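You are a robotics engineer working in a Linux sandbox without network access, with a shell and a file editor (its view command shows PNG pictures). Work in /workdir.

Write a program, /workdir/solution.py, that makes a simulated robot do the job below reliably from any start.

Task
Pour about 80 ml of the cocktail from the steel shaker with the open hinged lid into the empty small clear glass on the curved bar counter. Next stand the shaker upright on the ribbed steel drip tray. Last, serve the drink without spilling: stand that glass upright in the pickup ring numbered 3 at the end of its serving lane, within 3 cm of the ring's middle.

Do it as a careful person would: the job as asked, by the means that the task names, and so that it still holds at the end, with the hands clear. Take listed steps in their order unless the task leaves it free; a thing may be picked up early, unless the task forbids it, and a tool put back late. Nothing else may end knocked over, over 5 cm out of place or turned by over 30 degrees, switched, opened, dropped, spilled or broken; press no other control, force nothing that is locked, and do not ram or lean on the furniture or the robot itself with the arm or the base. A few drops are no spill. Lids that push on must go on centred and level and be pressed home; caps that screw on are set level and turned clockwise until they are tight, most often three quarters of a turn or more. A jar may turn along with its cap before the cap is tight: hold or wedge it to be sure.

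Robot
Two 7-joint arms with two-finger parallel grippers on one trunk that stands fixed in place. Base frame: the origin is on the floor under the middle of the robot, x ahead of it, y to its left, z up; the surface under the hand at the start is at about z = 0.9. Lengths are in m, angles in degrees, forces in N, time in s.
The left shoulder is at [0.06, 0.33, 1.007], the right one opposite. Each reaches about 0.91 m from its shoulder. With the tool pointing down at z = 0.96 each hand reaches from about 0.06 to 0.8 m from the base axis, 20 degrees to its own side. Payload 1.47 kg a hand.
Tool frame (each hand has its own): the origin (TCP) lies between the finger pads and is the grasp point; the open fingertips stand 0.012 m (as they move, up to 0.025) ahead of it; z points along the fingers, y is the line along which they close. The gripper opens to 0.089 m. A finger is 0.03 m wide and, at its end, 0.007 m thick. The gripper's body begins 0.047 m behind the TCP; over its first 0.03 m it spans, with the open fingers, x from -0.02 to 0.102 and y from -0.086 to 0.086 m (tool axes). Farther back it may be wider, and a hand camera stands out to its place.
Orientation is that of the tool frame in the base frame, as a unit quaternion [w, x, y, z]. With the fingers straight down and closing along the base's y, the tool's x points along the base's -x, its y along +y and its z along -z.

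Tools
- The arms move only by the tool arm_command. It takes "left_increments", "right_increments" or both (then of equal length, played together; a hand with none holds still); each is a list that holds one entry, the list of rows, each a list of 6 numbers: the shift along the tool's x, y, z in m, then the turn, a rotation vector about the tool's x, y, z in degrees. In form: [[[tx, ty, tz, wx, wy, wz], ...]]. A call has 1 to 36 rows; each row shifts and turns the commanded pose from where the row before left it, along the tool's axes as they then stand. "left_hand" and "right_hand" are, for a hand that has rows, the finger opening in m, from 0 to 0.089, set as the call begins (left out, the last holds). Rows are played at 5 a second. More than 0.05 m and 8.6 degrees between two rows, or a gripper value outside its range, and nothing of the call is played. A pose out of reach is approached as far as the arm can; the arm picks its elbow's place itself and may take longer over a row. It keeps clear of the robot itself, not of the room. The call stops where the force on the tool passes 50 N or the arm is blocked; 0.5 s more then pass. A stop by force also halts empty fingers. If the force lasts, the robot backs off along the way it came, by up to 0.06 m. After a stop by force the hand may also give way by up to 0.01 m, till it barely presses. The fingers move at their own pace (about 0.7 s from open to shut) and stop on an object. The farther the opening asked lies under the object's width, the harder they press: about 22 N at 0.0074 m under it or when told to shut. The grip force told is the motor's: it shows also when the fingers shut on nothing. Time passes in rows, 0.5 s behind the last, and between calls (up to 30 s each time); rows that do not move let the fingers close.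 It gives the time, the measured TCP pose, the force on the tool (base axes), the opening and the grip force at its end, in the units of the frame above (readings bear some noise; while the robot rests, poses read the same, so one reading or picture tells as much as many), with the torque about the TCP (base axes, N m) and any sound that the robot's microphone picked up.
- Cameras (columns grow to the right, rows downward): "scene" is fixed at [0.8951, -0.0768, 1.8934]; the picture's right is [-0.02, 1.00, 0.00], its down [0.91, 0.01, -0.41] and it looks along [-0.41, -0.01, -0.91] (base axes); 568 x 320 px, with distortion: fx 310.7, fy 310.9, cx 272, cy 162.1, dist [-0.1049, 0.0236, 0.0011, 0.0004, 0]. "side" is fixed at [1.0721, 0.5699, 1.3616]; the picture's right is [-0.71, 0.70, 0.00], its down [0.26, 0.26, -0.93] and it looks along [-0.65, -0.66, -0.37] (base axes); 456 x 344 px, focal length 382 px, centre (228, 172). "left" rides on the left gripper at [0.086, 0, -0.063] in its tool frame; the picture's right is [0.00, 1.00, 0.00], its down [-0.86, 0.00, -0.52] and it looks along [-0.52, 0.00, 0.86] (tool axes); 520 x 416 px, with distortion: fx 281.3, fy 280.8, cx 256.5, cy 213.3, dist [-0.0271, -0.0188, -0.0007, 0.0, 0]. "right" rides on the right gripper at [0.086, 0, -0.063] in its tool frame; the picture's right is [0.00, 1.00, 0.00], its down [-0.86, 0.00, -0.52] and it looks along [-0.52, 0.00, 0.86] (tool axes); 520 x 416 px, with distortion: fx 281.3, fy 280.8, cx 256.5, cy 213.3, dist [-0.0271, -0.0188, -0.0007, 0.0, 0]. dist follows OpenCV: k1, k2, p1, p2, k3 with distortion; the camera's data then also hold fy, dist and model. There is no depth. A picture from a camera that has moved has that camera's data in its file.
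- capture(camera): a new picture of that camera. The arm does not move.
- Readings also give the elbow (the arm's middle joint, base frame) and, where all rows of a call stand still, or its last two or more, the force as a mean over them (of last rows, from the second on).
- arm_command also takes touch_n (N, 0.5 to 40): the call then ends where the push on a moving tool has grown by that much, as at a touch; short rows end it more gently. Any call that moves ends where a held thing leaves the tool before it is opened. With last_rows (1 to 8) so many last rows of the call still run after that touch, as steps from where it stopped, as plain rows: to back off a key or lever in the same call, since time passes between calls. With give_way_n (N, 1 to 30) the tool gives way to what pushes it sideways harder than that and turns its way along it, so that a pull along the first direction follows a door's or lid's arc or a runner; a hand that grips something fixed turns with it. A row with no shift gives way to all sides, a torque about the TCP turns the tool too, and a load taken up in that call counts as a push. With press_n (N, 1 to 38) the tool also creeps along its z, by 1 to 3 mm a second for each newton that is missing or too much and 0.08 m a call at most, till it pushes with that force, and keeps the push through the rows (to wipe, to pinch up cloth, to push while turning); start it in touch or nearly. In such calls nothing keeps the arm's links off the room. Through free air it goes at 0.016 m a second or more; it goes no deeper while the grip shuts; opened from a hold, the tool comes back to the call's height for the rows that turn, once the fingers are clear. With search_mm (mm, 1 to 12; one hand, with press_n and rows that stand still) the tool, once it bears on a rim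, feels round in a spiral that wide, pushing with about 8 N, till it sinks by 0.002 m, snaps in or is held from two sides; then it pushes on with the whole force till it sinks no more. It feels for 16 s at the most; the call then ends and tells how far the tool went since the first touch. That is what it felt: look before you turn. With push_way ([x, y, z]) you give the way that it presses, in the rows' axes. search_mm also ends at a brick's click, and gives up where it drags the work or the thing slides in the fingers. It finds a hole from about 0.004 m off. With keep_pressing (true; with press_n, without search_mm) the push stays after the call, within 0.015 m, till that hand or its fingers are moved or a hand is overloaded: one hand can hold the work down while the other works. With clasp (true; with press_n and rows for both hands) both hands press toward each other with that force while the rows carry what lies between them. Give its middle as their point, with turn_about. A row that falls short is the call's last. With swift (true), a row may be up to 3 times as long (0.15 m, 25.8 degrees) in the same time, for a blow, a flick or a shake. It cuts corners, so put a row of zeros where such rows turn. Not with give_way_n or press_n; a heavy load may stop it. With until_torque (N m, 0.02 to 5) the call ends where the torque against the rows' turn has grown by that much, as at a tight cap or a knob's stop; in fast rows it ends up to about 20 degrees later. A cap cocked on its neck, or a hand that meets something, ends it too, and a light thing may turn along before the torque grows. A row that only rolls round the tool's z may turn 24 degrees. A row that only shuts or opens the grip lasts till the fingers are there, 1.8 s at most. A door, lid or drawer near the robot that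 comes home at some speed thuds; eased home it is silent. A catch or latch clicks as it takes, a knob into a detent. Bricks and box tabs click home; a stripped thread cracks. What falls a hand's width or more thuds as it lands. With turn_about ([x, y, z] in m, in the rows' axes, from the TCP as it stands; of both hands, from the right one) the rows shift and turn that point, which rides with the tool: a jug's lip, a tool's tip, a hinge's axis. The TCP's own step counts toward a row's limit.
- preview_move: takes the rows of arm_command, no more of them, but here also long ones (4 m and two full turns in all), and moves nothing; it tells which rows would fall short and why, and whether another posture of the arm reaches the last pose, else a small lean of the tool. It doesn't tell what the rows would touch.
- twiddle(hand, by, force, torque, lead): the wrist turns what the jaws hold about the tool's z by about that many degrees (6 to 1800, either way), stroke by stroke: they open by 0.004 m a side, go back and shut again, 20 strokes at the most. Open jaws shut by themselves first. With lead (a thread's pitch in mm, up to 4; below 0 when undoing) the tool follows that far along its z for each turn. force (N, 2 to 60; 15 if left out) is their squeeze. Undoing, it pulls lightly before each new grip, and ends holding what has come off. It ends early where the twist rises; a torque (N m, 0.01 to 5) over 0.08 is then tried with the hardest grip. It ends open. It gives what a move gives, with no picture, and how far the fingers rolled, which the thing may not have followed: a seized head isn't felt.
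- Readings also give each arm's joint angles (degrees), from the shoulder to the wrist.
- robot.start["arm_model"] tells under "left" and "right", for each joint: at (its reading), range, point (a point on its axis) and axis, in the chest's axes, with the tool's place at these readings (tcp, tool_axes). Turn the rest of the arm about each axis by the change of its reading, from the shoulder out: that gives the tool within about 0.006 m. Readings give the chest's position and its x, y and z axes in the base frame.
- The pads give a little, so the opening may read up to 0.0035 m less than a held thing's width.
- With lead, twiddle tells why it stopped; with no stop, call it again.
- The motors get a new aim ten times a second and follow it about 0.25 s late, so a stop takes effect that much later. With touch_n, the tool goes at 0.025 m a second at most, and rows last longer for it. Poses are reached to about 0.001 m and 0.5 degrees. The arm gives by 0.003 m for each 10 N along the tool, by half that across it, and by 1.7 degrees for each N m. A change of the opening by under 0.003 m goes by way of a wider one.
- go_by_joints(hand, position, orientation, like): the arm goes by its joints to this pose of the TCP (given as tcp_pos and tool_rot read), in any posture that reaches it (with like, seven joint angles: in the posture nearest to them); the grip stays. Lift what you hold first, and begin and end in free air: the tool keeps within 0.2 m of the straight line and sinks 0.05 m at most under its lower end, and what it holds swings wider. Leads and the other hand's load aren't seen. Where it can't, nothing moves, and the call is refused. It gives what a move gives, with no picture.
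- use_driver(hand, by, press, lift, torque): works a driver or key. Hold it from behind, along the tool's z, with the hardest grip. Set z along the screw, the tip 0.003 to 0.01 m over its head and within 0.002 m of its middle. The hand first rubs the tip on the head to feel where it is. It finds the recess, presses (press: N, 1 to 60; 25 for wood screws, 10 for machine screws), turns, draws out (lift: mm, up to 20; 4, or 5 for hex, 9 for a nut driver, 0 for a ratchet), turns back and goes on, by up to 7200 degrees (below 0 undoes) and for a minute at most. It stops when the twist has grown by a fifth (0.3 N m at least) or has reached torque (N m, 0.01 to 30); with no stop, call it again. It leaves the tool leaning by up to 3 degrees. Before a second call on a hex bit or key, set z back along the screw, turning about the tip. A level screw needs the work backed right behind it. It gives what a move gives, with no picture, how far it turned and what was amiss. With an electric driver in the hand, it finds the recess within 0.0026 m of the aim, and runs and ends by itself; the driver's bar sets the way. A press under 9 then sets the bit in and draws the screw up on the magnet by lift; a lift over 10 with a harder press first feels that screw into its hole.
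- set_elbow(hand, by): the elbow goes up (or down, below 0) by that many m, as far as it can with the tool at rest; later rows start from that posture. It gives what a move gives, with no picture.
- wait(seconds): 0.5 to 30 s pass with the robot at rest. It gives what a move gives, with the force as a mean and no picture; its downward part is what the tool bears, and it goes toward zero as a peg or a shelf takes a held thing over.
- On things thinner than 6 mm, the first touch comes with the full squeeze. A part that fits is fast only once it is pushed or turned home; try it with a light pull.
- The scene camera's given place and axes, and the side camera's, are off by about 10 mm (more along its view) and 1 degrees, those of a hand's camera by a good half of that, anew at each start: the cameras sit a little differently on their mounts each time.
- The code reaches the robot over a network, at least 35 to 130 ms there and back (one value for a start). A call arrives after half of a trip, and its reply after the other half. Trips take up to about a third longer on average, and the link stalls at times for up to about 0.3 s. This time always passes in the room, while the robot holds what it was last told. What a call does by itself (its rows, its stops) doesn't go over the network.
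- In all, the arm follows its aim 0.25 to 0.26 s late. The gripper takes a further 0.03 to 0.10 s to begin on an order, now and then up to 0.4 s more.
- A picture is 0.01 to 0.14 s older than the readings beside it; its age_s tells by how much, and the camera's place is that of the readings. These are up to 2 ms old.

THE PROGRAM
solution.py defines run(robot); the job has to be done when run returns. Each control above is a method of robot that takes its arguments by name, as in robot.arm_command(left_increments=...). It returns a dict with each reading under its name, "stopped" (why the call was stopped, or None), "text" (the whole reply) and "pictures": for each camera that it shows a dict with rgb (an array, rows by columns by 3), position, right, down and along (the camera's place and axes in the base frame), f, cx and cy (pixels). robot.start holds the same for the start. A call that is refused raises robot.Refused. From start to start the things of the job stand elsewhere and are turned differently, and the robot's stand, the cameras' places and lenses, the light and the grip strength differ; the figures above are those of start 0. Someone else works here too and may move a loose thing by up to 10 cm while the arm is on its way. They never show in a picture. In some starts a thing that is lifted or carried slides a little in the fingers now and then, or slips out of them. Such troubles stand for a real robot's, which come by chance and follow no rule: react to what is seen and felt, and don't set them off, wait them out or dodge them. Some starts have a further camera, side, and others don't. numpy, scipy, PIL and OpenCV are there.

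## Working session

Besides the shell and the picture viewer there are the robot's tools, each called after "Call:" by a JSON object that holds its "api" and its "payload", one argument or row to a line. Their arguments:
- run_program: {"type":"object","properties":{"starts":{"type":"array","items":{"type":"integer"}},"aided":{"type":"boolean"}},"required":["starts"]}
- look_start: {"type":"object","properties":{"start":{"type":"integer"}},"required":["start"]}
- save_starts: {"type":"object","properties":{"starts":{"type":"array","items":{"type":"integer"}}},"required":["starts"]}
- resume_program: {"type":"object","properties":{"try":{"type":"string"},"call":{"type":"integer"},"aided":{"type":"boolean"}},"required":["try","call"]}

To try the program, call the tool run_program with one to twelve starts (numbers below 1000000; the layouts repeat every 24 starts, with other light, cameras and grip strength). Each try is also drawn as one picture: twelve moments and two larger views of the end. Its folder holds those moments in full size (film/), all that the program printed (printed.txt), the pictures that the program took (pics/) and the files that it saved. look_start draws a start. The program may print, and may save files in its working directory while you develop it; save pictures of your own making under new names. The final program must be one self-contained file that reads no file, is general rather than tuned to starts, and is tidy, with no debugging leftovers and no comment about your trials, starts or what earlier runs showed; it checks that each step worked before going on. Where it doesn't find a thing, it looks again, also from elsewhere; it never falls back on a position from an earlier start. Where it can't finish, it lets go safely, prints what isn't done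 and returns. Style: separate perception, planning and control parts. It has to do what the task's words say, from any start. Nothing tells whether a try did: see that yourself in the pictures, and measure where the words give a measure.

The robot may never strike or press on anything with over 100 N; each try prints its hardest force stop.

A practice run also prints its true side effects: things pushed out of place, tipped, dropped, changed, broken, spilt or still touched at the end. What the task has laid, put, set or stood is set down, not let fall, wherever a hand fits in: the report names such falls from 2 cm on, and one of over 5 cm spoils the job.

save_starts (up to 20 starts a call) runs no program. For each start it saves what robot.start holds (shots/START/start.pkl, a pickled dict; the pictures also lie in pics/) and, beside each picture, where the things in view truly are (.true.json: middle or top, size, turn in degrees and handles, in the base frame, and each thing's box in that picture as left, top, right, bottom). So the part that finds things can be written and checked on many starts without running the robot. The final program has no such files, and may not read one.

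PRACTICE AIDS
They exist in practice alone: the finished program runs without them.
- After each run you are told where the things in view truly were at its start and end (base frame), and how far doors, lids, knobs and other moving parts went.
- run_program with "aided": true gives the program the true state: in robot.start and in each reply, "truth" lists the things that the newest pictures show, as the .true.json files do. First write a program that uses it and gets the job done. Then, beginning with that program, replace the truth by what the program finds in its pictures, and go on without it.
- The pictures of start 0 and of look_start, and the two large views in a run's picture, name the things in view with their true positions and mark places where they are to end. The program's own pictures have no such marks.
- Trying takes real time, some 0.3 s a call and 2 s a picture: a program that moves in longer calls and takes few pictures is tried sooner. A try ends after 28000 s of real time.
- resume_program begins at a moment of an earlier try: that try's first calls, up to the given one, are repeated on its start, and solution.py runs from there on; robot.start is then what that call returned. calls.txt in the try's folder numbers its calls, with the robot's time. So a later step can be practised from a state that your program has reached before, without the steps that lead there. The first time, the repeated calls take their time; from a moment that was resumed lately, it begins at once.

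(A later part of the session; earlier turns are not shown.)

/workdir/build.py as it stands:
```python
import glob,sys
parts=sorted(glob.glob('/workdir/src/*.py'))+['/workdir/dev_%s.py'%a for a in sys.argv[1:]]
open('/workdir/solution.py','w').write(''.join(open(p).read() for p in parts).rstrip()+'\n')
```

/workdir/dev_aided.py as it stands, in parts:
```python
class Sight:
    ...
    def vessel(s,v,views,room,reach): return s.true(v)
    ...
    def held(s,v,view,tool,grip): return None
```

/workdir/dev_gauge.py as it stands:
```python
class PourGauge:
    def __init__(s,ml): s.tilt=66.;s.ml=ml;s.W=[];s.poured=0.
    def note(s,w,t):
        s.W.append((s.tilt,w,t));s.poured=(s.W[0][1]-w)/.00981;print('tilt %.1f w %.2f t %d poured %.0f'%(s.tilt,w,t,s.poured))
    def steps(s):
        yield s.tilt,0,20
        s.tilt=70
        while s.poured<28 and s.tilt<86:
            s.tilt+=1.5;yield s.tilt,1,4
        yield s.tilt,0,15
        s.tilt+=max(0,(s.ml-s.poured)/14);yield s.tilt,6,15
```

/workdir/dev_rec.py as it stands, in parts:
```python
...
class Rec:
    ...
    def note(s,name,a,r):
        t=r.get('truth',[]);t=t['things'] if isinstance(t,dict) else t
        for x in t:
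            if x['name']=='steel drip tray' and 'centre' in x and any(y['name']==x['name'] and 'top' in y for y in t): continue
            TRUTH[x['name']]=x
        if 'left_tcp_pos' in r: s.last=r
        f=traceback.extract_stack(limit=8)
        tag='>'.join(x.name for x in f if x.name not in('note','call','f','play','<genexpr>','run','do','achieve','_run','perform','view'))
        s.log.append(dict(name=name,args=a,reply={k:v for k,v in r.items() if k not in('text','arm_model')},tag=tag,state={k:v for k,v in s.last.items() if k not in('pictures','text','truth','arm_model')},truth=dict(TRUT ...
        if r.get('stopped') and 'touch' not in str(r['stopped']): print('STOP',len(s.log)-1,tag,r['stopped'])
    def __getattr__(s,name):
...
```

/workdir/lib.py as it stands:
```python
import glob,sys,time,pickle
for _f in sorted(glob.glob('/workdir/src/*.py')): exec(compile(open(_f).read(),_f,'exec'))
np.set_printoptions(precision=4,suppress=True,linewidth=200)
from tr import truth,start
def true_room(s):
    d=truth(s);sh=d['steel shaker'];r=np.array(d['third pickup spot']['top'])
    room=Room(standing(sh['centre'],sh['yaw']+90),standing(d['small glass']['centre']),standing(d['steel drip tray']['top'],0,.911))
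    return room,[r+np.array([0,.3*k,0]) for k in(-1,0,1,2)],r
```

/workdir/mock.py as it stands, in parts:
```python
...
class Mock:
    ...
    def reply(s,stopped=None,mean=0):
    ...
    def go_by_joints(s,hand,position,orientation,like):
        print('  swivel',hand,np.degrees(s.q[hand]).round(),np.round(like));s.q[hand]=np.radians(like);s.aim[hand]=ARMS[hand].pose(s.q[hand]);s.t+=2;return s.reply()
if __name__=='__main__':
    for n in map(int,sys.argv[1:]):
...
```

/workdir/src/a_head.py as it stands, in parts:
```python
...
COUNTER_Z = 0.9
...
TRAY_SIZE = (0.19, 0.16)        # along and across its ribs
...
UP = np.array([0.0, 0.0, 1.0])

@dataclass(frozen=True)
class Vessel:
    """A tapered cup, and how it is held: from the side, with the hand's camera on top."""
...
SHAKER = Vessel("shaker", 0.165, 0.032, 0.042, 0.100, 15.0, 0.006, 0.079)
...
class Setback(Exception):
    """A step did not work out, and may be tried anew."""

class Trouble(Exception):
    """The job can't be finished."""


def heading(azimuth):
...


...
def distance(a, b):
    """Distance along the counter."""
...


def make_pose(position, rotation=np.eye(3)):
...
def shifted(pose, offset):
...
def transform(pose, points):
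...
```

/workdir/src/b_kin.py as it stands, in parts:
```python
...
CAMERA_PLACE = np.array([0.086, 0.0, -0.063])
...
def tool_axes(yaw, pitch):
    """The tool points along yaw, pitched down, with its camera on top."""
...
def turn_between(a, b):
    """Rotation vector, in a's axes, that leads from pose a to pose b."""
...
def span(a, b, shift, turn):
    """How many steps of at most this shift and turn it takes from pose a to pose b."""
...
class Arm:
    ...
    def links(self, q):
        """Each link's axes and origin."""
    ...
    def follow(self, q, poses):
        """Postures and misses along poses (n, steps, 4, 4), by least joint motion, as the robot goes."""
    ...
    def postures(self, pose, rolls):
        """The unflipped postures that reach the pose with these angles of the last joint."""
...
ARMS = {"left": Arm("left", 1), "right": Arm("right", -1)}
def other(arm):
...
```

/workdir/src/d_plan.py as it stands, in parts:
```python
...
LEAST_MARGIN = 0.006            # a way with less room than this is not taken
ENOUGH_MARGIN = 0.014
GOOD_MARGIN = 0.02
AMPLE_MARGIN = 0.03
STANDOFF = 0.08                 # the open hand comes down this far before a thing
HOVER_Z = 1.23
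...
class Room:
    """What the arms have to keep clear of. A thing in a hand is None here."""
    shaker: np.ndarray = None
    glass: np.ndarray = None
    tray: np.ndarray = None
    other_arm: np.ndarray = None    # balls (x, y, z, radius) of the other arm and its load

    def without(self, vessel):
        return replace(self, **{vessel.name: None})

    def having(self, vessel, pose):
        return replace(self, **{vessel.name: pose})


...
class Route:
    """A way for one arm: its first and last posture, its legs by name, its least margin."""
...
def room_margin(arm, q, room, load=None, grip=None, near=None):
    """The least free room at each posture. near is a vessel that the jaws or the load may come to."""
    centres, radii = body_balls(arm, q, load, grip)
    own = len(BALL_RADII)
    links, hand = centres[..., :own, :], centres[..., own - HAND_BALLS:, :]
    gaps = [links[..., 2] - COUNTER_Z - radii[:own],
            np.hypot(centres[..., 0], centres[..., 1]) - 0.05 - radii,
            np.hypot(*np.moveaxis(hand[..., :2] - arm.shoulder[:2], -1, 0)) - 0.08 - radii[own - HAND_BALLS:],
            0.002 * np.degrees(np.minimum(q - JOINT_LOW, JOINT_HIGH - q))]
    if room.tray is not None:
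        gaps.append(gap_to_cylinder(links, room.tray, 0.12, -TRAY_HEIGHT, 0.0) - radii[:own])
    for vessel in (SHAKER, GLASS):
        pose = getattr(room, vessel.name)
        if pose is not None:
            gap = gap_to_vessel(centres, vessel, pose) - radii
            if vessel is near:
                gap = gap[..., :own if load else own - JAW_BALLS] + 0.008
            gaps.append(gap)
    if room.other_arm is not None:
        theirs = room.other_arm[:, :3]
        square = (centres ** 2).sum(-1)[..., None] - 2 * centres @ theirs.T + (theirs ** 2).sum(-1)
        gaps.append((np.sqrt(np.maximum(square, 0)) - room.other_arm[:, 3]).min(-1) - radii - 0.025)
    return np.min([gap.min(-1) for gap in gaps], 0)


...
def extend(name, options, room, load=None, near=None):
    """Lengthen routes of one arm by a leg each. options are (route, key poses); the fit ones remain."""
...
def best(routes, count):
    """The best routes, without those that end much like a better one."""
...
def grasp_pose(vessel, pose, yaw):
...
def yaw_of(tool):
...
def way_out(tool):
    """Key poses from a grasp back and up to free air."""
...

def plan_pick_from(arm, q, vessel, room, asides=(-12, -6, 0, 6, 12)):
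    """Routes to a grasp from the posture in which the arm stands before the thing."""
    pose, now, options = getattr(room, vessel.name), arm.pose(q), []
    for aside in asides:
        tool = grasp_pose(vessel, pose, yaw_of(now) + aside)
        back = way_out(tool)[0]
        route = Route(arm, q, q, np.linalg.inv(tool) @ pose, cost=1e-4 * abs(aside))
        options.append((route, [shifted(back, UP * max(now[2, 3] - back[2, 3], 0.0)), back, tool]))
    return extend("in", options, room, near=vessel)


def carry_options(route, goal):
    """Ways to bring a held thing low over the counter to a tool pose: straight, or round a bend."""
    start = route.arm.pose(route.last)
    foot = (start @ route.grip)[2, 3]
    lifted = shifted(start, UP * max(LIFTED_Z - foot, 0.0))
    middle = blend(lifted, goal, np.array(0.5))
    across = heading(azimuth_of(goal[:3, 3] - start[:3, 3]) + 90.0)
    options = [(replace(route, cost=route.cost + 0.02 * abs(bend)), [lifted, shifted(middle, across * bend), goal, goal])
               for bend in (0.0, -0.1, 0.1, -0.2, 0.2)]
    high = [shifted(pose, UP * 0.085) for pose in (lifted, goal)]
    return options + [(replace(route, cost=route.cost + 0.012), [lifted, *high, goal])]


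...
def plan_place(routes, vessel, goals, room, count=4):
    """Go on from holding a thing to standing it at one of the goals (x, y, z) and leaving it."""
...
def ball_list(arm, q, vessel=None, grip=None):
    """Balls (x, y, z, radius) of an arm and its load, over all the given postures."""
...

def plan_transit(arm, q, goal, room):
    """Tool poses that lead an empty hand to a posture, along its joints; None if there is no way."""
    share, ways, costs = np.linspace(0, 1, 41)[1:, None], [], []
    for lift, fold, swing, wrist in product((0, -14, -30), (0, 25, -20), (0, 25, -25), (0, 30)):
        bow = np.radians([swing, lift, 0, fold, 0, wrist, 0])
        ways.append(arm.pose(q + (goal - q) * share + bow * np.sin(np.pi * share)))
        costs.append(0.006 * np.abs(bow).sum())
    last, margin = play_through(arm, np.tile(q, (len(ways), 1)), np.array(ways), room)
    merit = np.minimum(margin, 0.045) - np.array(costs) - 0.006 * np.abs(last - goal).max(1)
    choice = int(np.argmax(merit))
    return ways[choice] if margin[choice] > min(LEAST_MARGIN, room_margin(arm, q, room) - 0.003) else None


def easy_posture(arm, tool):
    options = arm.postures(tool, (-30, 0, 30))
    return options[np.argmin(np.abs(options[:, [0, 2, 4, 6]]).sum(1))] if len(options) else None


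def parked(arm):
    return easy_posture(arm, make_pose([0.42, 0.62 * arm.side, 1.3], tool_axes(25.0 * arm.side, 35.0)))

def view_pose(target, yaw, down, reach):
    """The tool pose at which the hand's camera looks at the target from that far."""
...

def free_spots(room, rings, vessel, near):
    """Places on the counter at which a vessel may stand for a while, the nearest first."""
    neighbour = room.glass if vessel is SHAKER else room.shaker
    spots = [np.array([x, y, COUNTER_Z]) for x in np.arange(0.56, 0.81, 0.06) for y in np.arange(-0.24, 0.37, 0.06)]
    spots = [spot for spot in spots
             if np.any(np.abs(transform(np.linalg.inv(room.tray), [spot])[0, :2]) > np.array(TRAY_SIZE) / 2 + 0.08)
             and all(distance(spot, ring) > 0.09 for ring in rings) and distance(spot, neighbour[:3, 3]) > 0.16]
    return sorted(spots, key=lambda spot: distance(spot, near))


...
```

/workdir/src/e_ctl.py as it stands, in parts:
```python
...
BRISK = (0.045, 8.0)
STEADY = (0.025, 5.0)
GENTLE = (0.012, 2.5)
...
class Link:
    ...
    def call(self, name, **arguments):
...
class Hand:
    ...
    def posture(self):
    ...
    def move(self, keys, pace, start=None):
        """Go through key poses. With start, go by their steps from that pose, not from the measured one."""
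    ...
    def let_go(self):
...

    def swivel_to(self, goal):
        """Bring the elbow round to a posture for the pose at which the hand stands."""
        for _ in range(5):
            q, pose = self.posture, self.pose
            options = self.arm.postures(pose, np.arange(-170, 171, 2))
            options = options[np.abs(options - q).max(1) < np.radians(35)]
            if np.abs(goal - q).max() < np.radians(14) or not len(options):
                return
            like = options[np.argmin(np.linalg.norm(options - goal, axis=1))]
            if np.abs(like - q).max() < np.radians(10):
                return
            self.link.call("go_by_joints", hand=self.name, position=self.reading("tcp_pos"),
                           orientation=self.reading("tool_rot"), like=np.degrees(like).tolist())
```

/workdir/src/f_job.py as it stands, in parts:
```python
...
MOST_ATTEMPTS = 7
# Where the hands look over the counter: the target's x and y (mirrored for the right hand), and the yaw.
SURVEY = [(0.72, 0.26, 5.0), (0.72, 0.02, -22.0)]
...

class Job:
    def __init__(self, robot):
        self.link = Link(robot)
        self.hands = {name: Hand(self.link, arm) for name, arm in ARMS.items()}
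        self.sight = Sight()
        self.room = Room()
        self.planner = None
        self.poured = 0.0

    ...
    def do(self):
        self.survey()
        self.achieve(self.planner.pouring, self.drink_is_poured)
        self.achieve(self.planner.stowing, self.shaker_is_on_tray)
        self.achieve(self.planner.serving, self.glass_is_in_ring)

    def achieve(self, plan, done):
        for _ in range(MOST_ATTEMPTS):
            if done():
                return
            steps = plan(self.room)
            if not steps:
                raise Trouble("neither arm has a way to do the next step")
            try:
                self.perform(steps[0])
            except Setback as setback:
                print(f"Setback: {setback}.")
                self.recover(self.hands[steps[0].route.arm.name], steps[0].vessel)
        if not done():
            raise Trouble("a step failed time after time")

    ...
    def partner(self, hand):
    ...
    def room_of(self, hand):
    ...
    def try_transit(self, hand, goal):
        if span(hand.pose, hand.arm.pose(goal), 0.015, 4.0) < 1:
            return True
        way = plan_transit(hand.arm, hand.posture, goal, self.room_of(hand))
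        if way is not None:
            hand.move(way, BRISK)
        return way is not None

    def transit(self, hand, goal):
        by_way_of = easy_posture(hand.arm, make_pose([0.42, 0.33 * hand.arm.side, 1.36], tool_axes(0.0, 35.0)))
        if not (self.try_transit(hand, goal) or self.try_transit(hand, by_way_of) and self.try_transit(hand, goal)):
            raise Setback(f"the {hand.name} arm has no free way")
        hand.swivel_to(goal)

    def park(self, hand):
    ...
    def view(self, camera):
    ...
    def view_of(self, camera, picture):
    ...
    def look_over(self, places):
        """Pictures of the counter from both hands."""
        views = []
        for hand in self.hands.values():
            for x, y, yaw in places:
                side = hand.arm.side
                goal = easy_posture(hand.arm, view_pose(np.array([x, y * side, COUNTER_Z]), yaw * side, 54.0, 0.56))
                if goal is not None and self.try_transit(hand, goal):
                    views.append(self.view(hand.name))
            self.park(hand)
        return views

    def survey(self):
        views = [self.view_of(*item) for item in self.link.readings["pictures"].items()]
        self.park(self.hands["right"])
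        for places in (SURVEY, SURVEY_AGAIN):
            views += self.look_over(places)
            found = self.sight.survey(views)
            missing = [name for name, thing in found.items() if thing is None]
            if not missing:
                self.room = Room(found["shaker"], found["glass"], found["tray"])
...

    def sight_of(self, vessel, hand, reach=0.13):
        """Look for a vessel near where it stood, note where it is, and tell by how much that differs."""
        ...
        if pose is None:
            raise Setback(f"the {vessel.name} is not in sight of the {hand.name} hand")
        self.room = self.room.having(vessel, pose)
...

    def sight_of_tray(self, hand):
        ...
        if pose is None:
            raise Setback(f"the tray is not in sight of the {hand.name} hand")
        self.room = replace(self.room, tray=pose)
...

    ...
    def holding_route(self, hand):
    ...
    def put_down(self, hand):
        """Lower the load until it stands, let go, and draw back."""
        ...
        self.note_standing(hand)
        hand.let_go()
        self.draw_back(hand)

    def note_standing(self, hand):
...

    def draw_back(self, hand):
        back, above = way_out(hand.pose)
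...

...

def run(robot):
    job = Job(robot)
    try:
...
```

```bash
cd /workdir && head -22 runs/008_start16/printed.txt | cut -c1-150; grep -B1 joints runs/00[3-7]*/printed.txt | cut -c1-170 | head -40
```

```text
pred [  2. -35.  -5. 147. -11.  -7.   8.]
6.5  l [0.5368, 0.3366, 1.2298] q [  1 -36  -4 147 -10  -6   7] Ez 1.276 Wz 1.221 F [-0.2, -1.4, 0.3] M [-0.04, -0.02, -0.02] g 0.0888 0.0  []
8.6 elbow -0.04 l [0.5368, 0.3368, 1.2295] q [ 44 -47 -39 137 -92  20  68] Ez 1.236 Wz 1.265 F [-0.4, -0.3, -0.1] M [0.01, 0.01, -0.01] g 0.0888 0.2  
9.7 elbow -0.04 l [0.5369, 0.3365, 1.2291] q [ 60 -58 -44 138 -98  35  66] Ez 1.194 Wz 1.263 F [-0.6, 0.4, 0.1] M [0.03, -0.03, -0.01] g 0.0888 0.1  [
11.1 elbow 0.20 l [0.5366, 0.3368, 1.2293] q [ 21 -37 -27 138 -79   3  64] Ez 1.269 Wz 1.261 F [-0.4, 0.1, -0.6] M [0.01, 0.03, 0.02] g 0.0888 0.0  []
like [  3. -35. -11. 145. -37.  -6.  30.]
12.7 joints l [0.5379, 0.3372, 1.2297] q [  3 -35 -10 145 -34  -6  27] Ez 1.277 Wz 1.229 F [-0.1, 0.1, -0.2] M [-0.02, -0.01, -0.01] g 0.0888 0.0  []
like [ 15. -35. -23. 139. -73.  -0.  60.]
14.2 joints l [0.5382, 0.3373, 1.2307] q [ 15 -35 -23 139 -72  -1  59] Ez 1.274 Wz 1.256 F [0.9, 0.8, 0.7] M [-0.02, 0.0, 0.01] g 0.0888 0.0  []
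like [  2. -35.  -8. 146. -26.  -7.  20.]
15.8 joints l [0.5379, 0.3371, 1.2304] q [  3 -35  -7 147 -17  -6  13] Ez 1.276 Wz 1.222 F [0.6, -0.3, -0.2] M [0.02, 0.04, -0.02] g 0.0888 0.0  []
like [  1. -35.   3. 146.  23.  -7. -20.]
17.4 joints l [0.538, 0.3377, 1.2307] q [  1 -35   3 146  23  -7 -20] Ez 1.277 Wz 1.224 F [1.2, 0.3, -0.3] M [0.0, -0.03, -0.01] g 0.0888 0.1  []
like [  1. -35.  -2. 147.  -1.  -7.   0.]
18.6 joints l [0.5382, 0.3373, 1.2298] q [  1 -35   0 147  11  -7 -10] Ez 1.277 Wz 1.220 F [0.0, 0.5, 0.6] M [0.0, 0.0, 0.03] g 0.0888 0.1  []
empty [-0.05, 0.0, 0.03]
41.2  l [0.5329, 0.339, 0.9988] q [ 14   0 -16 165  -3 -60   1] Ez 1.300 Wz 0.990 F [-0.7, -1.0, 0.1] M [0.02, -0.02, 0.03] g 0.0888 0.1  []
45.1  l [0.614, 0.3348, 1.0019] q [ 13  10 -15 149  -3 -54   4] Ez 1.286 Wz 0.993 F [-0.8, -0.2, 0.0] M [0.03, 0.02, 0.0] g 0.0888 0.0  []
46.8 grip l [0.614, 0.3351, 1.0027] q [ 13  10 -16 149  -4 -54   4] Ez 1.286 Wz 0.994 F [-0.1, 1.6, 2.6] M [-0.05, 0.0, 0.03] g 0.0801 27.8  []
48.6  l [0.6151, 0.3373, 1.0481] q [ 14   2 -15 149  -2 -45   2] Ez 1.298 Wz 1.039 F [0.1, 0.4, -2.6] M [-0.01, 0.09, -0.03] g 0.0801 27.8  []
{'name': 'steel shaker', 'centre': [0.62, 0.337, 1.028], 'size': [0.086, 0.084, 0.165], 'yaw': -59.0, 'tilt': 0, 'foot_top_z': [0.945, 1.111]}
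full [0.02, -0.05, -3.53]
runs/003_start14/printed.txt-[-26.827   42.0323  97.193  107.4933  42.1535 -55.6199 -80.    ]
runs/003_start14/printed.txt:105.3 joints l [0.6201, 0.0001, 1.2501] q [-28  38  94 108  43 -53 -75] Ez 1.241 Wz 1.232 F [-0.5, -1.1, 0.7] M [0.02, 0.0, 0.04] g 0.0889 0.
--
runs/003_start14/printed.txt-right_elbow: [0.0326, -0.3604, 1.3034]
runs/003_start14/printed.txt:left joints allow a turn about the tool's z of: [150.0, -350.0]
--
runs/004_start8/printed.txt-3.0  r [0.3009, -0.5004, 1.2996] q [  78  -46  -36   70  -43  142 -165] Ez 1.242 Wz 1.547 F [-0.2, 0.5, 0.4] M [-0.07, 0.03, 0.03] g 0.089 0.0
runs/004_start8/printed.txt:8.9 joints l [0.7004, -0.1001, 1.2501] q [  47   26  -14   70  133    8 -127] Ez 1.249 Wz 1.296 F [0.5, 0.6, -0.2] M [0.03, -0.02, -0.03] g 0.
--
runs/005_start8/printed.txt-like [ 13.  29.  25.  87. -13. -23.   0.]
runs/005_start8/printed.txt:8.9 joints l [0.6995, -0.1005, 1.2495] q [  46   26  -13   70  134    7 -129] Ez 1.249 Wz 1.298 F [0.3, 0.3, 0.0] M [0.04, -0.01, 0.0] g 0.088
runs/005_start8/printed.txt-like [ 57.  41. -58.  72. -48. -38.  80.]
runs/005_start8/printed.txt:15.1 joints l [0.7002, -0.1003, 1.25] q [  -9   42   60   67 -138    4  103] Ez 1.208 Wz 1.267 F [1.1, 0.2, -0.2] M [0.0, -0.01, 0.0] g 0.0888
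runs/005_start8/printed.txt-like [ -5.  44.  74.  81.  39. -27. -80.]
runs/005_start8/printed.txt:19.4 joints l [0.7006, -0.0994, 1.2499] q [ -5  43  71  82  37 -26 -75] Ez 1.211 Wz 1.231 F [-0.4, -0.8, 0.0] M [-0.02, -0.01, -0.03] g 0.0888
runs/005_start8/printed.txt-like [-41. -15.  -2.  72.  -1. 123. 137.]
runs/005_start8/printed.txt:24.5 joints l [0.2998, 0.5006, 1.2995] q [-40 -17   3  75   1 122 144] Ez 1.303 Wz 1.547 F [0.0, -1.0, 0.2] M [0.0, 0.04, -0.02] g 0.0888 0.0 
runs/005_start8/printed.txt-like [ 13.  29.  25.  87. -13. -23.   0.]
runs/005_start8/printed.txt:28.9 joints r [0.7003, 0.0999, 1.25] q [  47   26  -14   70  134    8 -128] Ez 1.249 Wz 1.296 F [-0.6, -0.3, -0.6] M [-0.01, -0.01, -0.03] g 0
runs/005_start8/printed.txt-like [ 57.  41. -58.  72. -48. -38.  80.]
runs/005_start8/printed.txt:35.1 joints r [0.7002, 0.1, 1.2498] q [  -9   42   60   67 -136    4  101] Ez 1.208 Wz 1.265 F [0.9, -0.5, 0.2] M [-0.01, 0.03, 0.02] g 0.089 
runs/005_start8/printed.txt-like [ -5.  44.  74.  81.  39. -27. -80.]
runs/005_start8/printed.txt:39.4 joints r [0.6996, 0.1001, 1.2497] q [ -5  43  71  82  36 -26 -75] Ez 1.210 Wz 1.229 F [-0.2, 0.6, -0.9] M [0.04, 0.01, 0.02] g 0.089 0.2 
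runs/005_start8/printed.txt-like [  78.  -46.  -36.   70.  -43.  142. -165.]
runs/005_start8/printed.txt:43.5 joints r [0.2996, -0.5009, 1.2998] q [  76  -45  -36   70  -42  141 -166] Ez 1.244 Wz 1.547 F [-0.4, -0.2, 0.1] M [-0.01, -0.01, -0.01] g
--
runs/007_start10/printed.txt-right_elbow: [0.2939, -0.2945, 1.1878]
runs/007_start10/printed.txt:right joints allow a turn about the tool's z of: [250.0, -250.0]
```

```bash
cd /workdir && cat > p3.py <<'PYEOF'
from lib import *
arm=ARMS['left']
def trace(arm,q,sign,n=40):
    pose=arm.pose(q);out=[q];d=None
    for k in range(n):
        e=1e-5;J=np.array([np.r_[(arm.pose(q+e*v)[:3,3]-arm.pose(q)[:3,3]),turn_between(arm.pose(q),arm.pose(q+e*v))] for v in np.eye(7)]).T
        nv=np.linalg.svd(J)[2][-1]
        nv=nv*(sign*np.sign(nv[6]) if d is None else np.sign(nv@d));d=nv
        q=arm.follow((q+nv*.2)[None],np.array([[pose,pose]]))[0][0,-1];out.append(q)
    return np.array(out)
for P,yaw in (([.5365,.3094,1.23],18.7),([.75,.1,1.23],-20),([.42,.05,1.23],-70)):
  pose=make_pose(P,tool_axes(yaw,15));q=easy_posture(arm,pose);print(P,yaw)
  for sg in(1,-1):
    print(np.degrees(trace(arm,q,sg,24)[::3]).round())
PYEOF
OMP_NUM_THREADS=1 python p3.py
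```

```text
[0.5365, 0.3094, 1.23] 18.7
[[ -39.  -46.   37.  144.   -3.    2.   30.]
 [ -34.  -43.   30.  143.  -29.    4.   50.]
 [ -25.  -39.   21.  140.  -54.    8.   69.]
 [  -6.  -36.    8.  137.  -72.   19.   81.]
 [  19.  -35.   -8.  136.  -83.   31.   86.]
 [  44.  -40.  -23.  136.  -92.   46.   87.]
 [  68.  -49.  -35.  136. -100.   63.   85.]
 [  89.  -63.  -41.  137. -110.   83.   80.]
 [ 107.  -79.  -41.  139. -122.  103.   72.]]
[[ -39.  -46.   37.  144.   -3.    2.   30.]
 [ -44.  -49.   44.  143.   23.    3.   10.]
 [ -50.  -53.   51.  140.   49.    7.  -10.]
 [ -60.  -63.   54.  137.   72.   18.  -26.]
 [ -74.  -80.   53.  136.   87.   38.  -31.]
 [ -89.  -98.   46.  136.   98.   59.  -30.]
 [-107. -113.   35.  137.  108.   79.  -26.]
 [-127. -123.   20.  138.  118.   97.  -20.]
 [-149. -127.    4.  140.  129.  111.  -12.]]
[0.75, 0.1, 1.23] -20
[[   8.   14.   11.   98.   -3.   -7.    0.]
 [   1.   15.   15.   96.  -28.   -6.   23.]
 [  -8.   17.   24.   93.  -51.   -4.   43.]
 [ -23.   21.   42.   89.  -71.    1.   57.]
 [ -37.   29.   64.   88.  -87.   10.   63.]
 [ -44.   44.   85.   88. -101.   25.   61.]
 [ -43.   63.  102.   90. -115.   42.   54.]
 [ -36.   82.  118.   93. -128.   58.   44.]
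 [ -25.   98.  134.   95. -142.   71.   32.]]
[[   8.   14.   11.   98.   -3.   -7.    0.]
 [  15.   14.    8.   97.   22.   -7.  -23.]
 [  25.   15.   -1.   94.   45.   -5.  -43.]
 [  40.   16.  -18.   90.   64.   -1.  -58.]
 [  58.   20.  -41.   88.   79.    5.  -66.]
 [  73.   29.  -65.   87.   92.   14.  -68.]
 [  80.   44.  -86.   89.  105.   29.  -65.]
 [  79.   63. -103.   91.  118.   46.  -57.]
 [  72.   82. -118.   93.  132.   62.  -46.]]
[0.42, 0.05, 1.23] -70
[[  90.  -59.  -47.  142.  -10.   14.  -30.]
 [  97.  -66.  -52.  141.  -36.   18.  -11.]
 [ 107.  -77.  -54.  138.  -59.   28.    5.]
 [ 119.  -93.  -50.  136.  -77.   46.   14.]
 [ 135. -109.  -41.  135.  -90.   66.   16.]
 [ 154. -121.  -26.  135. -100.   85.   15.]
 [ 176. -127.   -9.  136. -109.  102.   12.]
 [ 198. -127.    9.  138. -120.  116.    6.]
 [ 219. -122.   24.  140. -135.  130.   -4.]]
[[ 90. -59. -47. 142. -10.  14. -30.]
 [ 83. -53. -40. 142.  16.  14. -49.]
 [ 73. -47. -33. 140.  41.  19. -68.]
 [ 56. -40. -22. 137.  61.  29. -81.]
 [ 33. -36.  -7. 136.  74.  42. -88.]
 [  7. -36.   9. 135.  83.  55. -91.]
 [-18. -41.  24. 135.  92.  70. -91.]
 [-41. -51.  35. 135. 101.  88. -90.]
 [-62. -64.  40. 137. 113. 107. -85.]]
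```

```bash
cd /workdir && python - <<'PYEOF'
s=open('src/d_plan.py').read()
a=s.index('def plan_transit(');b=s.index('def easy_posture(')
s=s[:a]+'''def plan_transit(arm, q, goal, room):
    """Postures, a short way apart, that lead an empty hand to the goal; None if there is no way."""
    share = np.linspace(0, 1, 61)[:, None]
    bows = np.radians([(swing, lift, 0, fold, 0, wrist, 0)
                       for lift, fold, swing, wrist in product((0, -14, -30), (0, 25, -20), (0, 25, -25), (0, -30, 30))])
    ways = q + (goal - q) * share + bows[:, None] * np.sin(np.pi * share)
    margins = room_margin(arm, ways, room)
    wanted = np.minimum(margins[:, :1] + 0.3 * share.T, 0.05)
    shortfall = np.maximum(wanted - margins, 0.0)
    choice = int(np.argmin(shortfall.max(1) + shortfall.mean(1) + 0.006 * np.abs(bows).sum(1)))
    if margins[choice].min() < min(ENOUGH_MARGIN, margins[choice, 0] - 0.003, margins[choice, -1] - 0.003):
        return None
    way, poses = ways[choice], arm.pose(ways[choice])
    strides = np.maximum(np.abs(np.diff(way, axis=0)).max(1) / np.radians(32), span(poses[:-1], poses[1:], 0.3, 40.0))
    length = np.r_[0.0, np.cumsum(strides)]
    marks = np.linspace(0, length[-1], int(np.ceil(length[-1])) + 1)[1:]
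    return np.array([np.interp(marks, length, angles) for angles in way.T]).T


'''+s[b:]
open('src/d_plan.py','w').write(s)
s=open('src/e_ctl.py').read()
a=s.index('    def swivel_to(')
s=s[:a]+'''    def go_through(self, postures):
        for q in postures:
            pose = self.arm.pose(q)
            orientation = np.roll(Rotation.from_matrix(pose[:3, :3]).as_quat(), 1)
            stopped = self.link.call("go_by_joints", hand=self.name, position=pose[:3, 3].tolist(),
                                     orientation=orientation.tolist(), like=np.degrees(q).tolist())["stopped"]
            if stopped or np.abs(self.posture - q).max() > np.radians(35):
                raise Setback(f"the {self.name} arm did not reach its posture: {stopped or 'it took another'}")


'''
open('src/e_ctl.py','w').write(s)
s=open('src/f_job.py').read()
s=s.replace("""        if span(hand.pose, hand.arm.pose(goal), 0.015, 4.0) < 1:
""","""        if span(hand.pose, hand.arm.pose(goal), 0.015, 4.0) < 1 and np.abs(hand.posture - goal).max() < 0.3:
""").replace("hand.move(way, BRISK)","hand.go_through(way)").replace("        hand.swivel_to(goal)\n","")
open('src/f_job.py','w').write(s)
s=open('mock.py').read()
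a=s.index("        print('  swivel'");b=s.index("if __name__")
s=s[:a]+'''        h=hand;a=ARMS[h];o=other(a);q=np.radians(like);c=a.postures(a.pose(q),like[6]+np.array([-8,-4,0,4,8]));c=c[np.abs(c-q).max(1)<.2]
        if len(c): q=c[np.random.randint(len(c))]
        room=Room(s.P['shaker'],s.P['glass'],s.P['tray'],ball_list(o,s.q[o.name],*(s.held[o.name] or (None,None))))
        m=room_margin(a,np.linspace(s.q[h],q,10),room).min()
        if m<s.worst[0]: s.worst=(round(float(m),4),s.n,h,'joints')
        s.q[h]=q;s.aim[h]=a.pose(q);s.t+=1.6;return s.reply()
'''+s[b:]
open('mock.py','w').write(s)
s=open('dev_rec.py').read()
s=s.replace("        if r.get('stopped')","""        if name=='go_by_joints':
            e=np.array(r[a['hand']+'_joint angles'])-a['like']
            if np.abs(e).max()>14: print('JOINTS off',len(s.log)-1,np.round(a['like']),e.round())
        if r.get('stopped')""")
open('dev_rec.py','w').write(s)
PYEOF
python build.py aided gauge rec && export OMP_NUM_THREADS=1; (timeout 570 python mock.py 0 1 2 3 4 5 6 7 8 9 10 11 > /tmp/a.txt 2>&1 & timeout 570 python mock.py 12 13 14 15 16 17 18 19 20 21 22 23 > /tmp/b.txt 2>&1; wait); cat /tmp/a.txt /tmp/b.txt | grep -v '^tilt'
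```

```text
== start 0
t=37 call 28 step glass right  [0.68 0.06 0.9 ] m 0.028
t=65 call 46 step shaker right pours [ 0.51  -0.231  0.911] m 0.020
t=214 call 104 step glass left  [0.792 0.124 0.9  ] m 0.044
Done: 83 ml served.
sim 251 s, real 35 s, cpu 34 s, 128 calls
worst margin (-0.0169, 12, 'left', 'joints') poured 80
== start 1
t=37 call 28 step shaker left pours [ 0.51  -0.126  0.911] m 0.020
t=194 call 90 step glass left  [ 0.792 -0.026  0.9  ] m 0.044
Done: 77 ml served.
sim 233 s, real 14 s, cpu 14 s, 116 calls
worst margin (-0.0169, 21, 'right', 'joints') poured 83
== start 2
t=37 call 28 step shaker right pours [ 0.51  -0.068  0.911] m 0.020
t=186 call 85 step glass left  [0.792 0.124 0.9  ] m 0.040
Done: 84 ml served.
sim 226 s, real 15 s, cpu 14 s, 111 calls
worst margin (-0.0169, 21, 'right', 'joints') poured 81
== start 3
t=37 call 28 step glass left  [ 0.68 -0.06  0.9 ] m 0.041
t=67 call 47 step shaker left pours [ 0.42  -0.26   0.911] m 0.020
t=213 call 102 step glass left  [0.792 0.024 0.9  ] m 0.043
Done: 73 ml served.
sim 247 s, real 43 s, cpu 43 s, 125 calls
worst margin (-0.0169, 12, 'left', 'joints') poured 83
== start 4
t=37 call 28 step shaker left pours [ 0.51  -0.334  0.911] m 0.018
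t=187 call 86 step glass right  [0.792 0.024 0.9  ] m 0.031
Done: 74 ml served.
sim 226 s, real 18 s, cpu 18 s, 112 calls
worst margin (-0.0169, 12, 'left', 'joints') poured 75
== start 5
t=37 call 28 step shaker left pours [ 0.359 -0.21   0.911] m 0.020
t=187 call 87 step glass left  [0.792 0.074 0.9  ] m 0.044
Done: 81 ml served.
sim 219 s, real 20 s, cpu 20 s, 108 calls
worst margin (-0.0169, 21, 'right', 'joints') poured 83
== start 6
t=35 call 27 step shaker left pours [0.504 0.14  0.911] m 0.020
t=185 call 84 step glass left  [0.742 0.424 0.9  ] m 0.039
Done: 83 ml served.
sim 224 s, real 13 s, cpu 12 s, 109 calls
worst margin (-0.0149, 11, 'left', 'joints') poured 79
== start 7
t=37 call 28 step shaker right pours [ 0.56  -0.344  0.911] m 0.020
t=181 call 83 step glass right  [0.842 0.024 0.9  ] m 0.020
Done: 73 ml served.
sim 228 s, real 16 s, cpu 15 s, 113 calls
worst margin (-0.0169, 21, 'right', 'joints') poured 74
== start 8
t=35 call 27 step glass right  [0.68 0.18 0.9 ] m 0.033
t=66 call 46 step shaker left pours [ 0.708 -0.06   0.911] m 0.012
t=227 call 111 step glass left  [0.842 0.224 0.9  ] m 0.043
Done: 75 ml served.
sim 264 s, real 56 s, cpu 53 s, 135 calls
worst margin (-0.0149, 11, 'left', 'joints') poured 78
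== start 9
t=37 call 28 step shaker left pours [ 0.51  -0.076  0.911] m 0.020
t=185 call 85 step glass right  [0.792 0.074 0.9  ] m 0.027
Done: 74 ml served.
sim 230 s, real 14 s, cpu 14 s, 114 calls
worst margin (-0.0169, 12, 'left', 'joints') poured 74
== start 10
t=35 call 27 step glass right  [0.68 0.06 0.9 ] m 0.044
t=63 call 45 step shaker left pours [ 0.608 -0.21   0.911] m 0.020
t=216 call 105 step glass left  [0.792 0.074 0.9  ] m 0.044
Done: 89 ml served.
sim 251 s, real 23 s, cpu 23 s, 128 calls
worst margin (-0.0169, 20, 'right', 'joints') poured 79
== start 11
t=37 call 28 step glass right  [0.68 0.   0.9 ] m 0.042
t=65 call 46 step shaker left pours [ 0.51  -0.176  0.911] m 0.020
t=220 call 108 step glass left  [0.792 0.074 0.9  ] m 0.044
Done: 79 ml served.
sim 257 s, real 34 s, cpu 34 s, 132 calls
worst margin (-0.0169, 21, 'right', 'joints') poured 84
== start 12
t=35 call 27 step glass right  [0.62 0.06 0.9 ] m 0.033
t=64 call 45 step shaker right pours [ 0.612 -0.21   0.911] m 0.020
t=210 call 100 step glass left  [0.792 0.074 0.9  ] m 0.041
Done: 76 ml served.
sim 248 s, real 35 s, cpu 34 s, 125 calls
worst margin (-0.0098, 13, 'left', 'joints') poured 78
== start 13
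t=37 call 28 step shaker right pours [ 0.51  -0.209  0.911] m 0.020
t=188 call 86 step glass left  [0.792 0.274 0.9  ] m 0.044
Done: 69 ml served.
sim 226 s, real 17 s, cpu 17 s, 111 calls
worst margin (-0.025, 15, 'left', 'joints') poured 66
== start 14
t=37 call 28 step shaker left pours [ 0.51  -0.291  0.911] m 0.020
t=193 call 90 step glass left  [0.792 0.124 0.9  ] m 0.044
Done: 82 ml served.
sim 226 s, real 16 s, cpu 16 s, 112 calls
worst margin (-0.0098, 14, 'left', 'joints') poured 78
== start 15
t=37 call 28 step shaker right pours [ 0.51  -0.274  0.911] m 0.020
t=182 call 84 step glass left  [0.792 0.124 0.9  ] m 0.044
Done: 81 ml served.
sim 221 s, real 18 s, cpu 17 s, 110 calls
worst margin (-0.0169, 21, 'right', 'joints') poured 79
== start 16
t=37 call 28 step shaker left pours [ 0.46  -0.105  0.911] m 0.020
t=195 call 90 step glass left  [0.742 0.324 0.9  ] m 0.044
Done: 76 ml served.
sim 233 s, real 13 s, cpu 13 s, 115 calls
worst margin (-0.0169, 21, 'right', 'joints') poured 81
== start 17
t=37 call 28 step shaker left pours [ 0.377 -0.21   0.911] m 0.020
t=183 call 84 step glass left  [0.792 0.074 0.9  ] m 0.023
Done: 89 ml served.
sim 224 s, real 19 s, cpu 19 s, 109 calls
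worst margin (-0.0149, 21, 'right', 'joints') poured 78
== start 18
t=37 call 28 step shaker right pours [ 0.51  -0.299  0.911] m 0.020
t=193 call 88 step glass right  [0.792 0.074 0.9  ] m 0.031
Done: 76 ml served.
sim 240 s, real 11 s, cpu 11 s, 118 calls
worst margin (-0.0149, 12, 'left', 'joints') poured 83
== start 19
t=37 call 28 step shaker left pours [ 0.454 -0.16   0.911] m 0.020
Setback: the left arm has no way on from here.
Stopped: no recovery yet.
Not done: pouring the drink; standing the shaker on the tray; serving the glass in ring 3.
sim 46 s, real 10 s, cpu 10 s, 35 calls
worst margin (-0.029, 14, 'left', 'joints') poured 0
== start 20
t=37 call 28 step shaker right pours [ 0.51  -0.285  0.911] m 0.020
t=191 call 88 step glass right  [0.792 0.124 0.9  ] m 0.029
Done: 77 ml served.
sim 236 s, real 13 s, cpu 13 s, 116 calls
worst margin (-0.0098, 23, 'right', 'joints') poured 74
== start 21
t=37 call 28 step glass right  [0.68 0.   0.9 ] m 0.044
t=66 call 47 step shaker left pours [ 0.51  -0.282  0.911] m 0.020
t=218 call 107 step glass left  [0.792 0.074 0.9  ] m 0.044
Done: 75 ml served.
sim 251 s, real 32 s, cpu 29 s, 129 calls
worst margin (-0.0149, 12, 'left', 'joints') poured 74
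== start 22
t=37 call 28 step shaker right pours [ 0.691 -0.31   0.911] m 0.020
t=185 call 85 step glass right  [ 0.792 -0.026  0.9  ] m 0.026
Done: 77 ml served.
sim 227 s, real 12 s, cpu 11 s, 112 calls
worst margin (-0.0169, 12, 'left', 'joints') poured 75
== start 23
t=37 call 28 step shaker left pours [ 0.473 -0.16   0.911] m 0.020
Setback: the left arm has no way on from here.
Stopped: no recovery yet.
Not done: pouring the drink; standing the shaker on the tray; serving the glass in ring 3.
sim 43 s, real 11 s, cpu 11 s, 33 calls
worst margin (-0.0169, 12, 'left', 'joints') poured 0
```

```bash
cd /workdir && python - <<'PYEOF'
s=open('src/d_plan.py').read()
a=s.index('def plan_pick_from(');b=s.index('def carry_options(')
s=s[:a]+'''def plan_pick_from(arm, q, vessel, room):
    """Routes to a grasp from above the thing. A swing round it on the way down changes the posture."""
    pose, yaw, options = getattr(room, vessel.name), yaw_of(arm.pose(q)), []
    for aside, swing in product((-12, -6, 0, 6, 12), (-30, -15, 0, 15, 30)):
        tool = grasp_pose(vessel, pose, yaw + aside)
        above = way_out(grasp_pose(vessel, pose, yaw + aside + swing))[1]
        route = Route(arm, q, q, np.linalg.inv(tool) @ pose, cost=1e-4 * (abs(aside) + abs(swing)))
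        options.append((route, [above, way_out(tool)[0], tool]))
    return best(extend("in", options, room, near=vessel), 12)


'''+s[b:]
s=s.replace("min(ENOUGH_MARGIN, margins[choice, 0] - 0.003, margins[choice, -1] - 0.003)","min(LEAST_MARGIN, margins[choice, 0] - 0.003)")
s=s.replace("""    options = arm.postures(tool, (-30, 0, 30))
    return options[np.argmin(np.abs(options[:, [0, 2, 4, 6]]).sum(1))] if len(options) else None
""","""    options = arm.postures(tool, range(-60, 61, 15))
    options = options[room_margin(arm, options, Room()) > GOOD_MARGIN] if len(options) else options
    return min(options, key=lambda q: np.abs(q[[0, 2, 4, 6]]).sum(), default=None)
""")
open('src/d_plan.py','w').write(s)
PYEOF
cat > p3.py <<'PYEOF'
from lib import *
arm=ARMS['left']
for x,y,yaw,down,reach in [(.72,.26,5,54,.56),(.72,.02,-22,54,.56),(.74,.28,0,60,.5),(.74,0.02,-25,60,.5),(.76,.3,0,58,.5),(.76,0.03,-25,58,.5),(.55,.15,-35,70,.45),(.88,.12,-10,55,.48),(.85,.45,15,55,.48),(.55,.36,10,80,.45),(.55,-.1,-45,62,.48)]:
    T=view_pose(np.array([x,y,.9]),yaw,down,reach);q=easy_posture(arm,T)
    print(x,y,T[:3,3],transform(T,[CAMERA_PLACE])[0],None if q is None else (np.degrees(q).round(),room_margin(arm,q,Room())))
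PYEOF
python p3.py
```

```text
0.72 0.26 [0.4054 0.2325 1.2473] [0.3921 0.2313 1.353 ] None
0.72 0.02 [0.4272 0.1383 1.2473] [0.4148 0.1433 1.353 ] (array([ 16., -49.,  10., 141.,   8.,  27.,   0.]), np.float64(0.03876554276340976))
0.74 0.28 [0.4923 0.28   1.2264] [0.49  0.28  1.333] (array([ -9., -44.,  13., 137.,   9.,  31.,   0.]), np.float64(0.06622392393876786))
0.74 0.02 [0.5155 0.1247 1.2264] [0.5134 0.1257 1.333 ] (array([ 27., -29.,  -2., 129.,  -1.,  25.,   0.]), np.float64(0.08584044449742922))
0.76 0.3 [0.501  0.3    1.2176] [0.495 0.3   1.324] (array([ -5., -42.,   8., 140.,   6.,  25.,   0.]), np.float64(0.06425448117144382))
0.76 0.03 [0.5253 0.1394 1.2176] [0.5199 0.142  1.324 ] (array([ 31., -29.,  -8., 132.,  -4.,  20.,   0.]), np.float64(0.08032729635453474))
0.55 0.15 [0.4106 0.2476 1.2175] [0.4239 0.2383 1.3229] (array([ 17., -50.,  -9., 134.,  14.,  55., -30.]), np.float64(0.025082600820093108))
0.88 0.12 [0.6202 0.1658 1.1872] [0.6089 0.1678 1.2932] (array([ -6., -14.,  21., 125.,  -9.,   8.,  15.]), np.float64(0.09411458528686739))
0.85 0.45 [0.5952 0.3817 1.1872] [0.5841 0.3787 1.2932] (array([-30., -24.,  23., 133.,  -4.,  10.,  15.]), np.float64(0.07833848561868924))
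0.55 0.36 [0.4393 0.3405 1.2422] [0.473  0.3464 1.3432] (array([  5., -40.,  -2., 120., -10.,  66.,  15.]), np.float64(0.0562541178606746))
0.55 -0.1 [0.3896 0.0604 1.2172] [0.3907 0.0593 1.3238] (array([ 36., -44.,   1., 138.,  13.,  34., -15.]), np.float64(0.06316771763406875))
```

```bash
cd /workdir && python - <<'PYEOF'
s=open('src/d_plan.py').read()
s=s.replace("""and its load

    def without""","""and its load
    unseen_z: float = COUNTER_Z     # up to this height the counter may bear things not yet seen

    def without""")
s=s.replace("""    gaps = [links[..., 2] - COUNTER_Z - radii[:own],
""","""    gaps = [links[..., 2] - COUNTER_Z - radii[:own],
            np.maximum(links[..., 2] - room.unseen_z, 0.3 - links[..., 0]) - radii[:own],
""")
s=s.replace("STANDOFF = 0.08 ","TALLEST_Z = 1.165               # the top of the shaker's open lid\nSTANDOFF = 0.08 ")
open('src/d_plan.py','w').write(s)
s=open('src/f_job.py').read()
a=s.index('# Where the hands look');b=s.index('class Job')
s=s[:a]+'''# Views over the counter: the target's x and y, yaw and downward angle; mirrored for the right hand.
SURVEY = [(0.77, 0.30, 3.0, 60.0), (0.77, 0.02, -25.0, 60.0), (0.56, 0.02, -38.0, 68.0)]
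SURVEY_AGAIN = [(0.9, 0.45, 15.0, 58.0), (0.9, 0.14, -10.0, 60.0), (0.66, 0.16, -20.0, 75.0), (0.56, 0.36, 10.0, 80.0)]


'''+s[b:]
s=s.replace("""            for x, y, yaw in places:
                side = hand.arm.side
                goal = easy_posture(hand.arm, view_pose(np.array([x, y * side, COUNTER_Z]), yaw * side, 54.0, 0.56))
""","""            for x, y, yaw, down in places:
                target, reach = np.array([x, y * hand.arm.side, COUNTER_Z]), 0.46 / np.sin(np.radians(down))
                goal = easy_posture(hand.arm, view_pose(target, yaw * hand.arm.side, down, reach))
""")
s=s.replace("""        views = [self.view_of(*item) for item in self.link.readings["pictures"].items()]
        self.park(self.hands["right"])
""","""        self.room = Room(unseen_z=TALLEST_Z)
        self.park(self.hands["right"])
""").replace("    def survey(self):","    def survey(self, views):")
s=s.replace("        self.survey()\n        self.achieve","        self.survey([self.view_of(*item) for item in self.link.readings[\"pictures\"].items()])\n        self.achieve")
s=s.replace("self.recover(self.hands[steps[0].route.arm.name], steps[0].vessel)","self.recover(self.hands[steps[0].route.arm.name], steps[0].vessel, isinstance(setback, Lost))")
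s=s.replace('raise Setback(f"the {vessel.name} is not in sight','raise Lost(f"the {vessel.name} is not in sight').replace('raise Setback(f"the tray is not in sight','raise Lost(f"the tray is not in sight')
a=s.index('    def draw_back(');b=s.index('def run(')
s=s[:a]+'''    def draw_back(self, hand, vessel):
        """Take the open hand away from the vessel, and up."""
        tool = hand.pose
        ahead = heading(yaw_of(tool))
        gap = (getattr(self.room, vessel.name)[:3, 3] - tool[:3, 3]) @ ahead
        if gap < STANDOFF - 0.005:
            hand.move([shifted(tool, -ahead * min(STANDOFF - gap, STANDOFF))], GENTLE)
        hand.move([shifted(hand.pose, UP * (HOVER_Z - hand.pose[2, 3]))], STEADY)

    # ---- after a setback ----

    def recover(self, hand, vessel, lost):
        """Get back to empty hands in free air and a known room."""
        self.free_hand(hand, vessel)
        if not lost:
            try:
                self.sight_of(vessel, hand)
                return
            except Lost:
                pass
        self.park(hand)
        self.survey([self.view("scene")])

    def free_hand(self, hand, vessel):
        if hand.holds:
            room = self.room_of(hand)
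            place = (hand.pose @ hand.grip)[:3, 3]
            if not is_free(place, self.room, [self.planner.ring], vessel, 0.12):
                self.park(self.partner(hand))
                spots = free_spots(self.room, self.planner.rings, vessel, place)[:6]
                routes = plan_place(self.holding_route(hand), vessel, spots, replace(room, other_arm=None))
                if routes:
                    hand.move(routes[0].legs["carry"], STEADY)
            self.put_down(hand)
        elif hand.load is not None or hand.pose[2, 3] < HOVER_Z - 0.02:
            if hand.load is not None:
                self.note_standing(hand)
                hand.let_go()
            self.draw_back(hand, vessel)


'''+s[b:]
s=s.replace("        hand.let_go()\n        self.draw_back(hand)\n","        hand.let_go()\n        self.draw_back(hand, vessel)\n")
open('src/f_job.py','w').write(s)
s=open('src/a_head.py').read()
s=s.replace('''class Trouble(''','''class Lost(Setback):
    """A thing is not where it was expected."""


class Trouble(''')
open('src/a_head.py','w').write(s)
s=open('src/d_plan.py').read()
a=s.index('def free_spots(');b=s.index('@dataclass(frozen=True)\nclass Step')
s=s[:a]+'''def is_free(spot, room, rings, vessel, elbow_room):
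    """Whether a vessel may stand there for a while: off the tray and the rings, away from the other."""
    neighbour = room.glass if vessel is SHAKER else room.shaker
    off_tray = np.abs(transform(np.linalg.inv(room.tray), [spot])[0, :2]) - np.array(TRAY_SIZE) / 2
    return (off_tray.max() > elbow_room / 2 and distance(spot, neighbour[:3, 3]) > elbow_room
            and all(distance(spot, ring) > 0.09 for ring in rings))


def free_spots(room, rings, vessel, near):
    spots = [np.array([x, y, COUNTER_Z]) for x in np.arange(0.56, 0.81, 0.06) for y in np.arange(-0.24, 0.37, 0.06)]
    return sorted((spot for spot in spots if is_free(spot, room, rings, vessel, 0.16)),
                  key=lambda spot: distance(spot, near))


'''+s[b:]
open('src/d_plan.py','w').write(s)
PYEOF
python build.py aided gauge rec && export OMP_NUM_THREADS=1; (timeout 570 python mock.py 19 19 13 8 3  > /tmp/a.txt 2>&1 & timeout 570 python mock.py 23 23 14 5 16 > /tmp/b.txt 2>&1; wait); cat /tmp/a.txt /tmp/b.txt | grep -v '^tilt'
```

```text
== start 19
t=37 call 30 step shaker left pours [ 0.454 -0.16   0.911] m 0.020
t=187 call 88 step glass left  [0.792 0.124 0.9  ] m 0.044
Done: 68 ml served.
sim 225 s, real 24 s, cpu 20 s, 113 calls
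worst margin (0.0201, 73, 'left') poured 71
== start 19
t=38 call 31 step shaker left pours [ 0.454 -0.16   0.911] m 0.020
t=189 call 89 step glass left  [0.792 0.124 0.9  ] m 0.044
Done: 81 ml served.
sim 227 s, real 23 s, cpu 20 s, 114 calls
worst margin (0.0202, 74, 'left') poured 77
== start 13
t=37 call 30 step shaker right pours [ 0.51  -0.209  0.911] m 0.020
t=181 call 85 step glass left  [0.792 0.274 0.9  ] m 0.044
Done: 74 ml served.
sim 220 s, real 23 s, cpu 20 s, 110 calls
worst margin (0.0201, 70, 'right') poured 69
== start 8
t=37 call 30 step glass right  [0.68 0.18 0.9 ] m 0.033
t=67 call 49 step shaker left pours [ 0.708 -0.06   0.911] m 0.011
t=229 call 114 step glass left  [0.842 0.224 0.9  ] m 0.044
Done: 71 ml served.
sim 266 s, real 61 s, cpu 56 s, 138 calls
worst margin (0.0174, 60, 'left') poured 77
== start 3
t=34 call 28 step glass left  [ 0.68 -0.06  0.9 ] m 0.041
t=62 call 47 step shaker left pours [ 0.42  -0.26   0.911] m 0.020
t=208 call 103 step glass left  [0.792 0.024 0.9  ] m 0.044
Done: 78 ml served.
sim 242 s, real 49 s, cpu 49 s, 126 calls
worst margin (0.0202, 88, 'left') poured 73
== start 23
t=38 call 31 step shaker left pours [ 0.473 -0.16   0.911] m 0.020
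t=188 call 88 step glass left  [0.792 0.124 0.9  ] m 0.033
Done: 73 ml served.
sim 225 s, real 25 s, cpu 21 s, 112 calls
worst margin (0.0203, 72, 'left') poured 71
== start 23
t=37 call 30 step shaker left pours [ 0.473 -0.16   0.911] m 0.020
t=187 call 87 step glass left  [0.792 0.124 0.9  ] m 0.033
Done: 85 ml served.
sim 226 s, real 23 s, cpu 20 s, 112 calls
worst margin (0.0202, 71, 'left') poured 87
== start 14
t=38 call 31 step shaker left pours [ 0.51  -0.291  0.911] m 0.020
t=188 call 90 step glass left  [0.792 0.124 0.9  ] m 0.044
Done: 80 ml served.
sim 221 s, real 22 s, cpu 19 s, 112 calls
worst margin (0.0202, 73, 'left') poured 75
== start 5
t=38 call 31 step shaker left pours [ 0.359 -0.21   0.911] m 0.020
t=188 call 90 step glass left  [0.792 0.074 0.9  ] m 0.044
Done: 79 ml served.
sim 220 s, real 26 s, cpu 22 s, 111 calls
worst margin (0.0203, 74, 'left') poured 72
== start 16
t=34 call 28 step shaker left pours [ 0.46  -0.105  0.911] m 0.020
t=185 call 87 step glass left  [0.742 0.324 0.9  ] m 0.044
Done: 80 ml served.
sim 223 s, real 19 s, cpu 15 s, 112 calls
worst margin (0.0201, 69, 'left') poured 78
```

```bash
cd /workdir
sed -i "s/;print('tilt %.1f w %.2f t %d poured %.0f'%(s.tilt,w,t,s.poured))/;print('%.1f:%.0f'%(s.tilt,s.poured) if len(s.W)>1 else 'w0 %.2f'%w,end=' ')/" dev_gauge.py && python build.py aided gauge rec
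```

```text
(no output)
```

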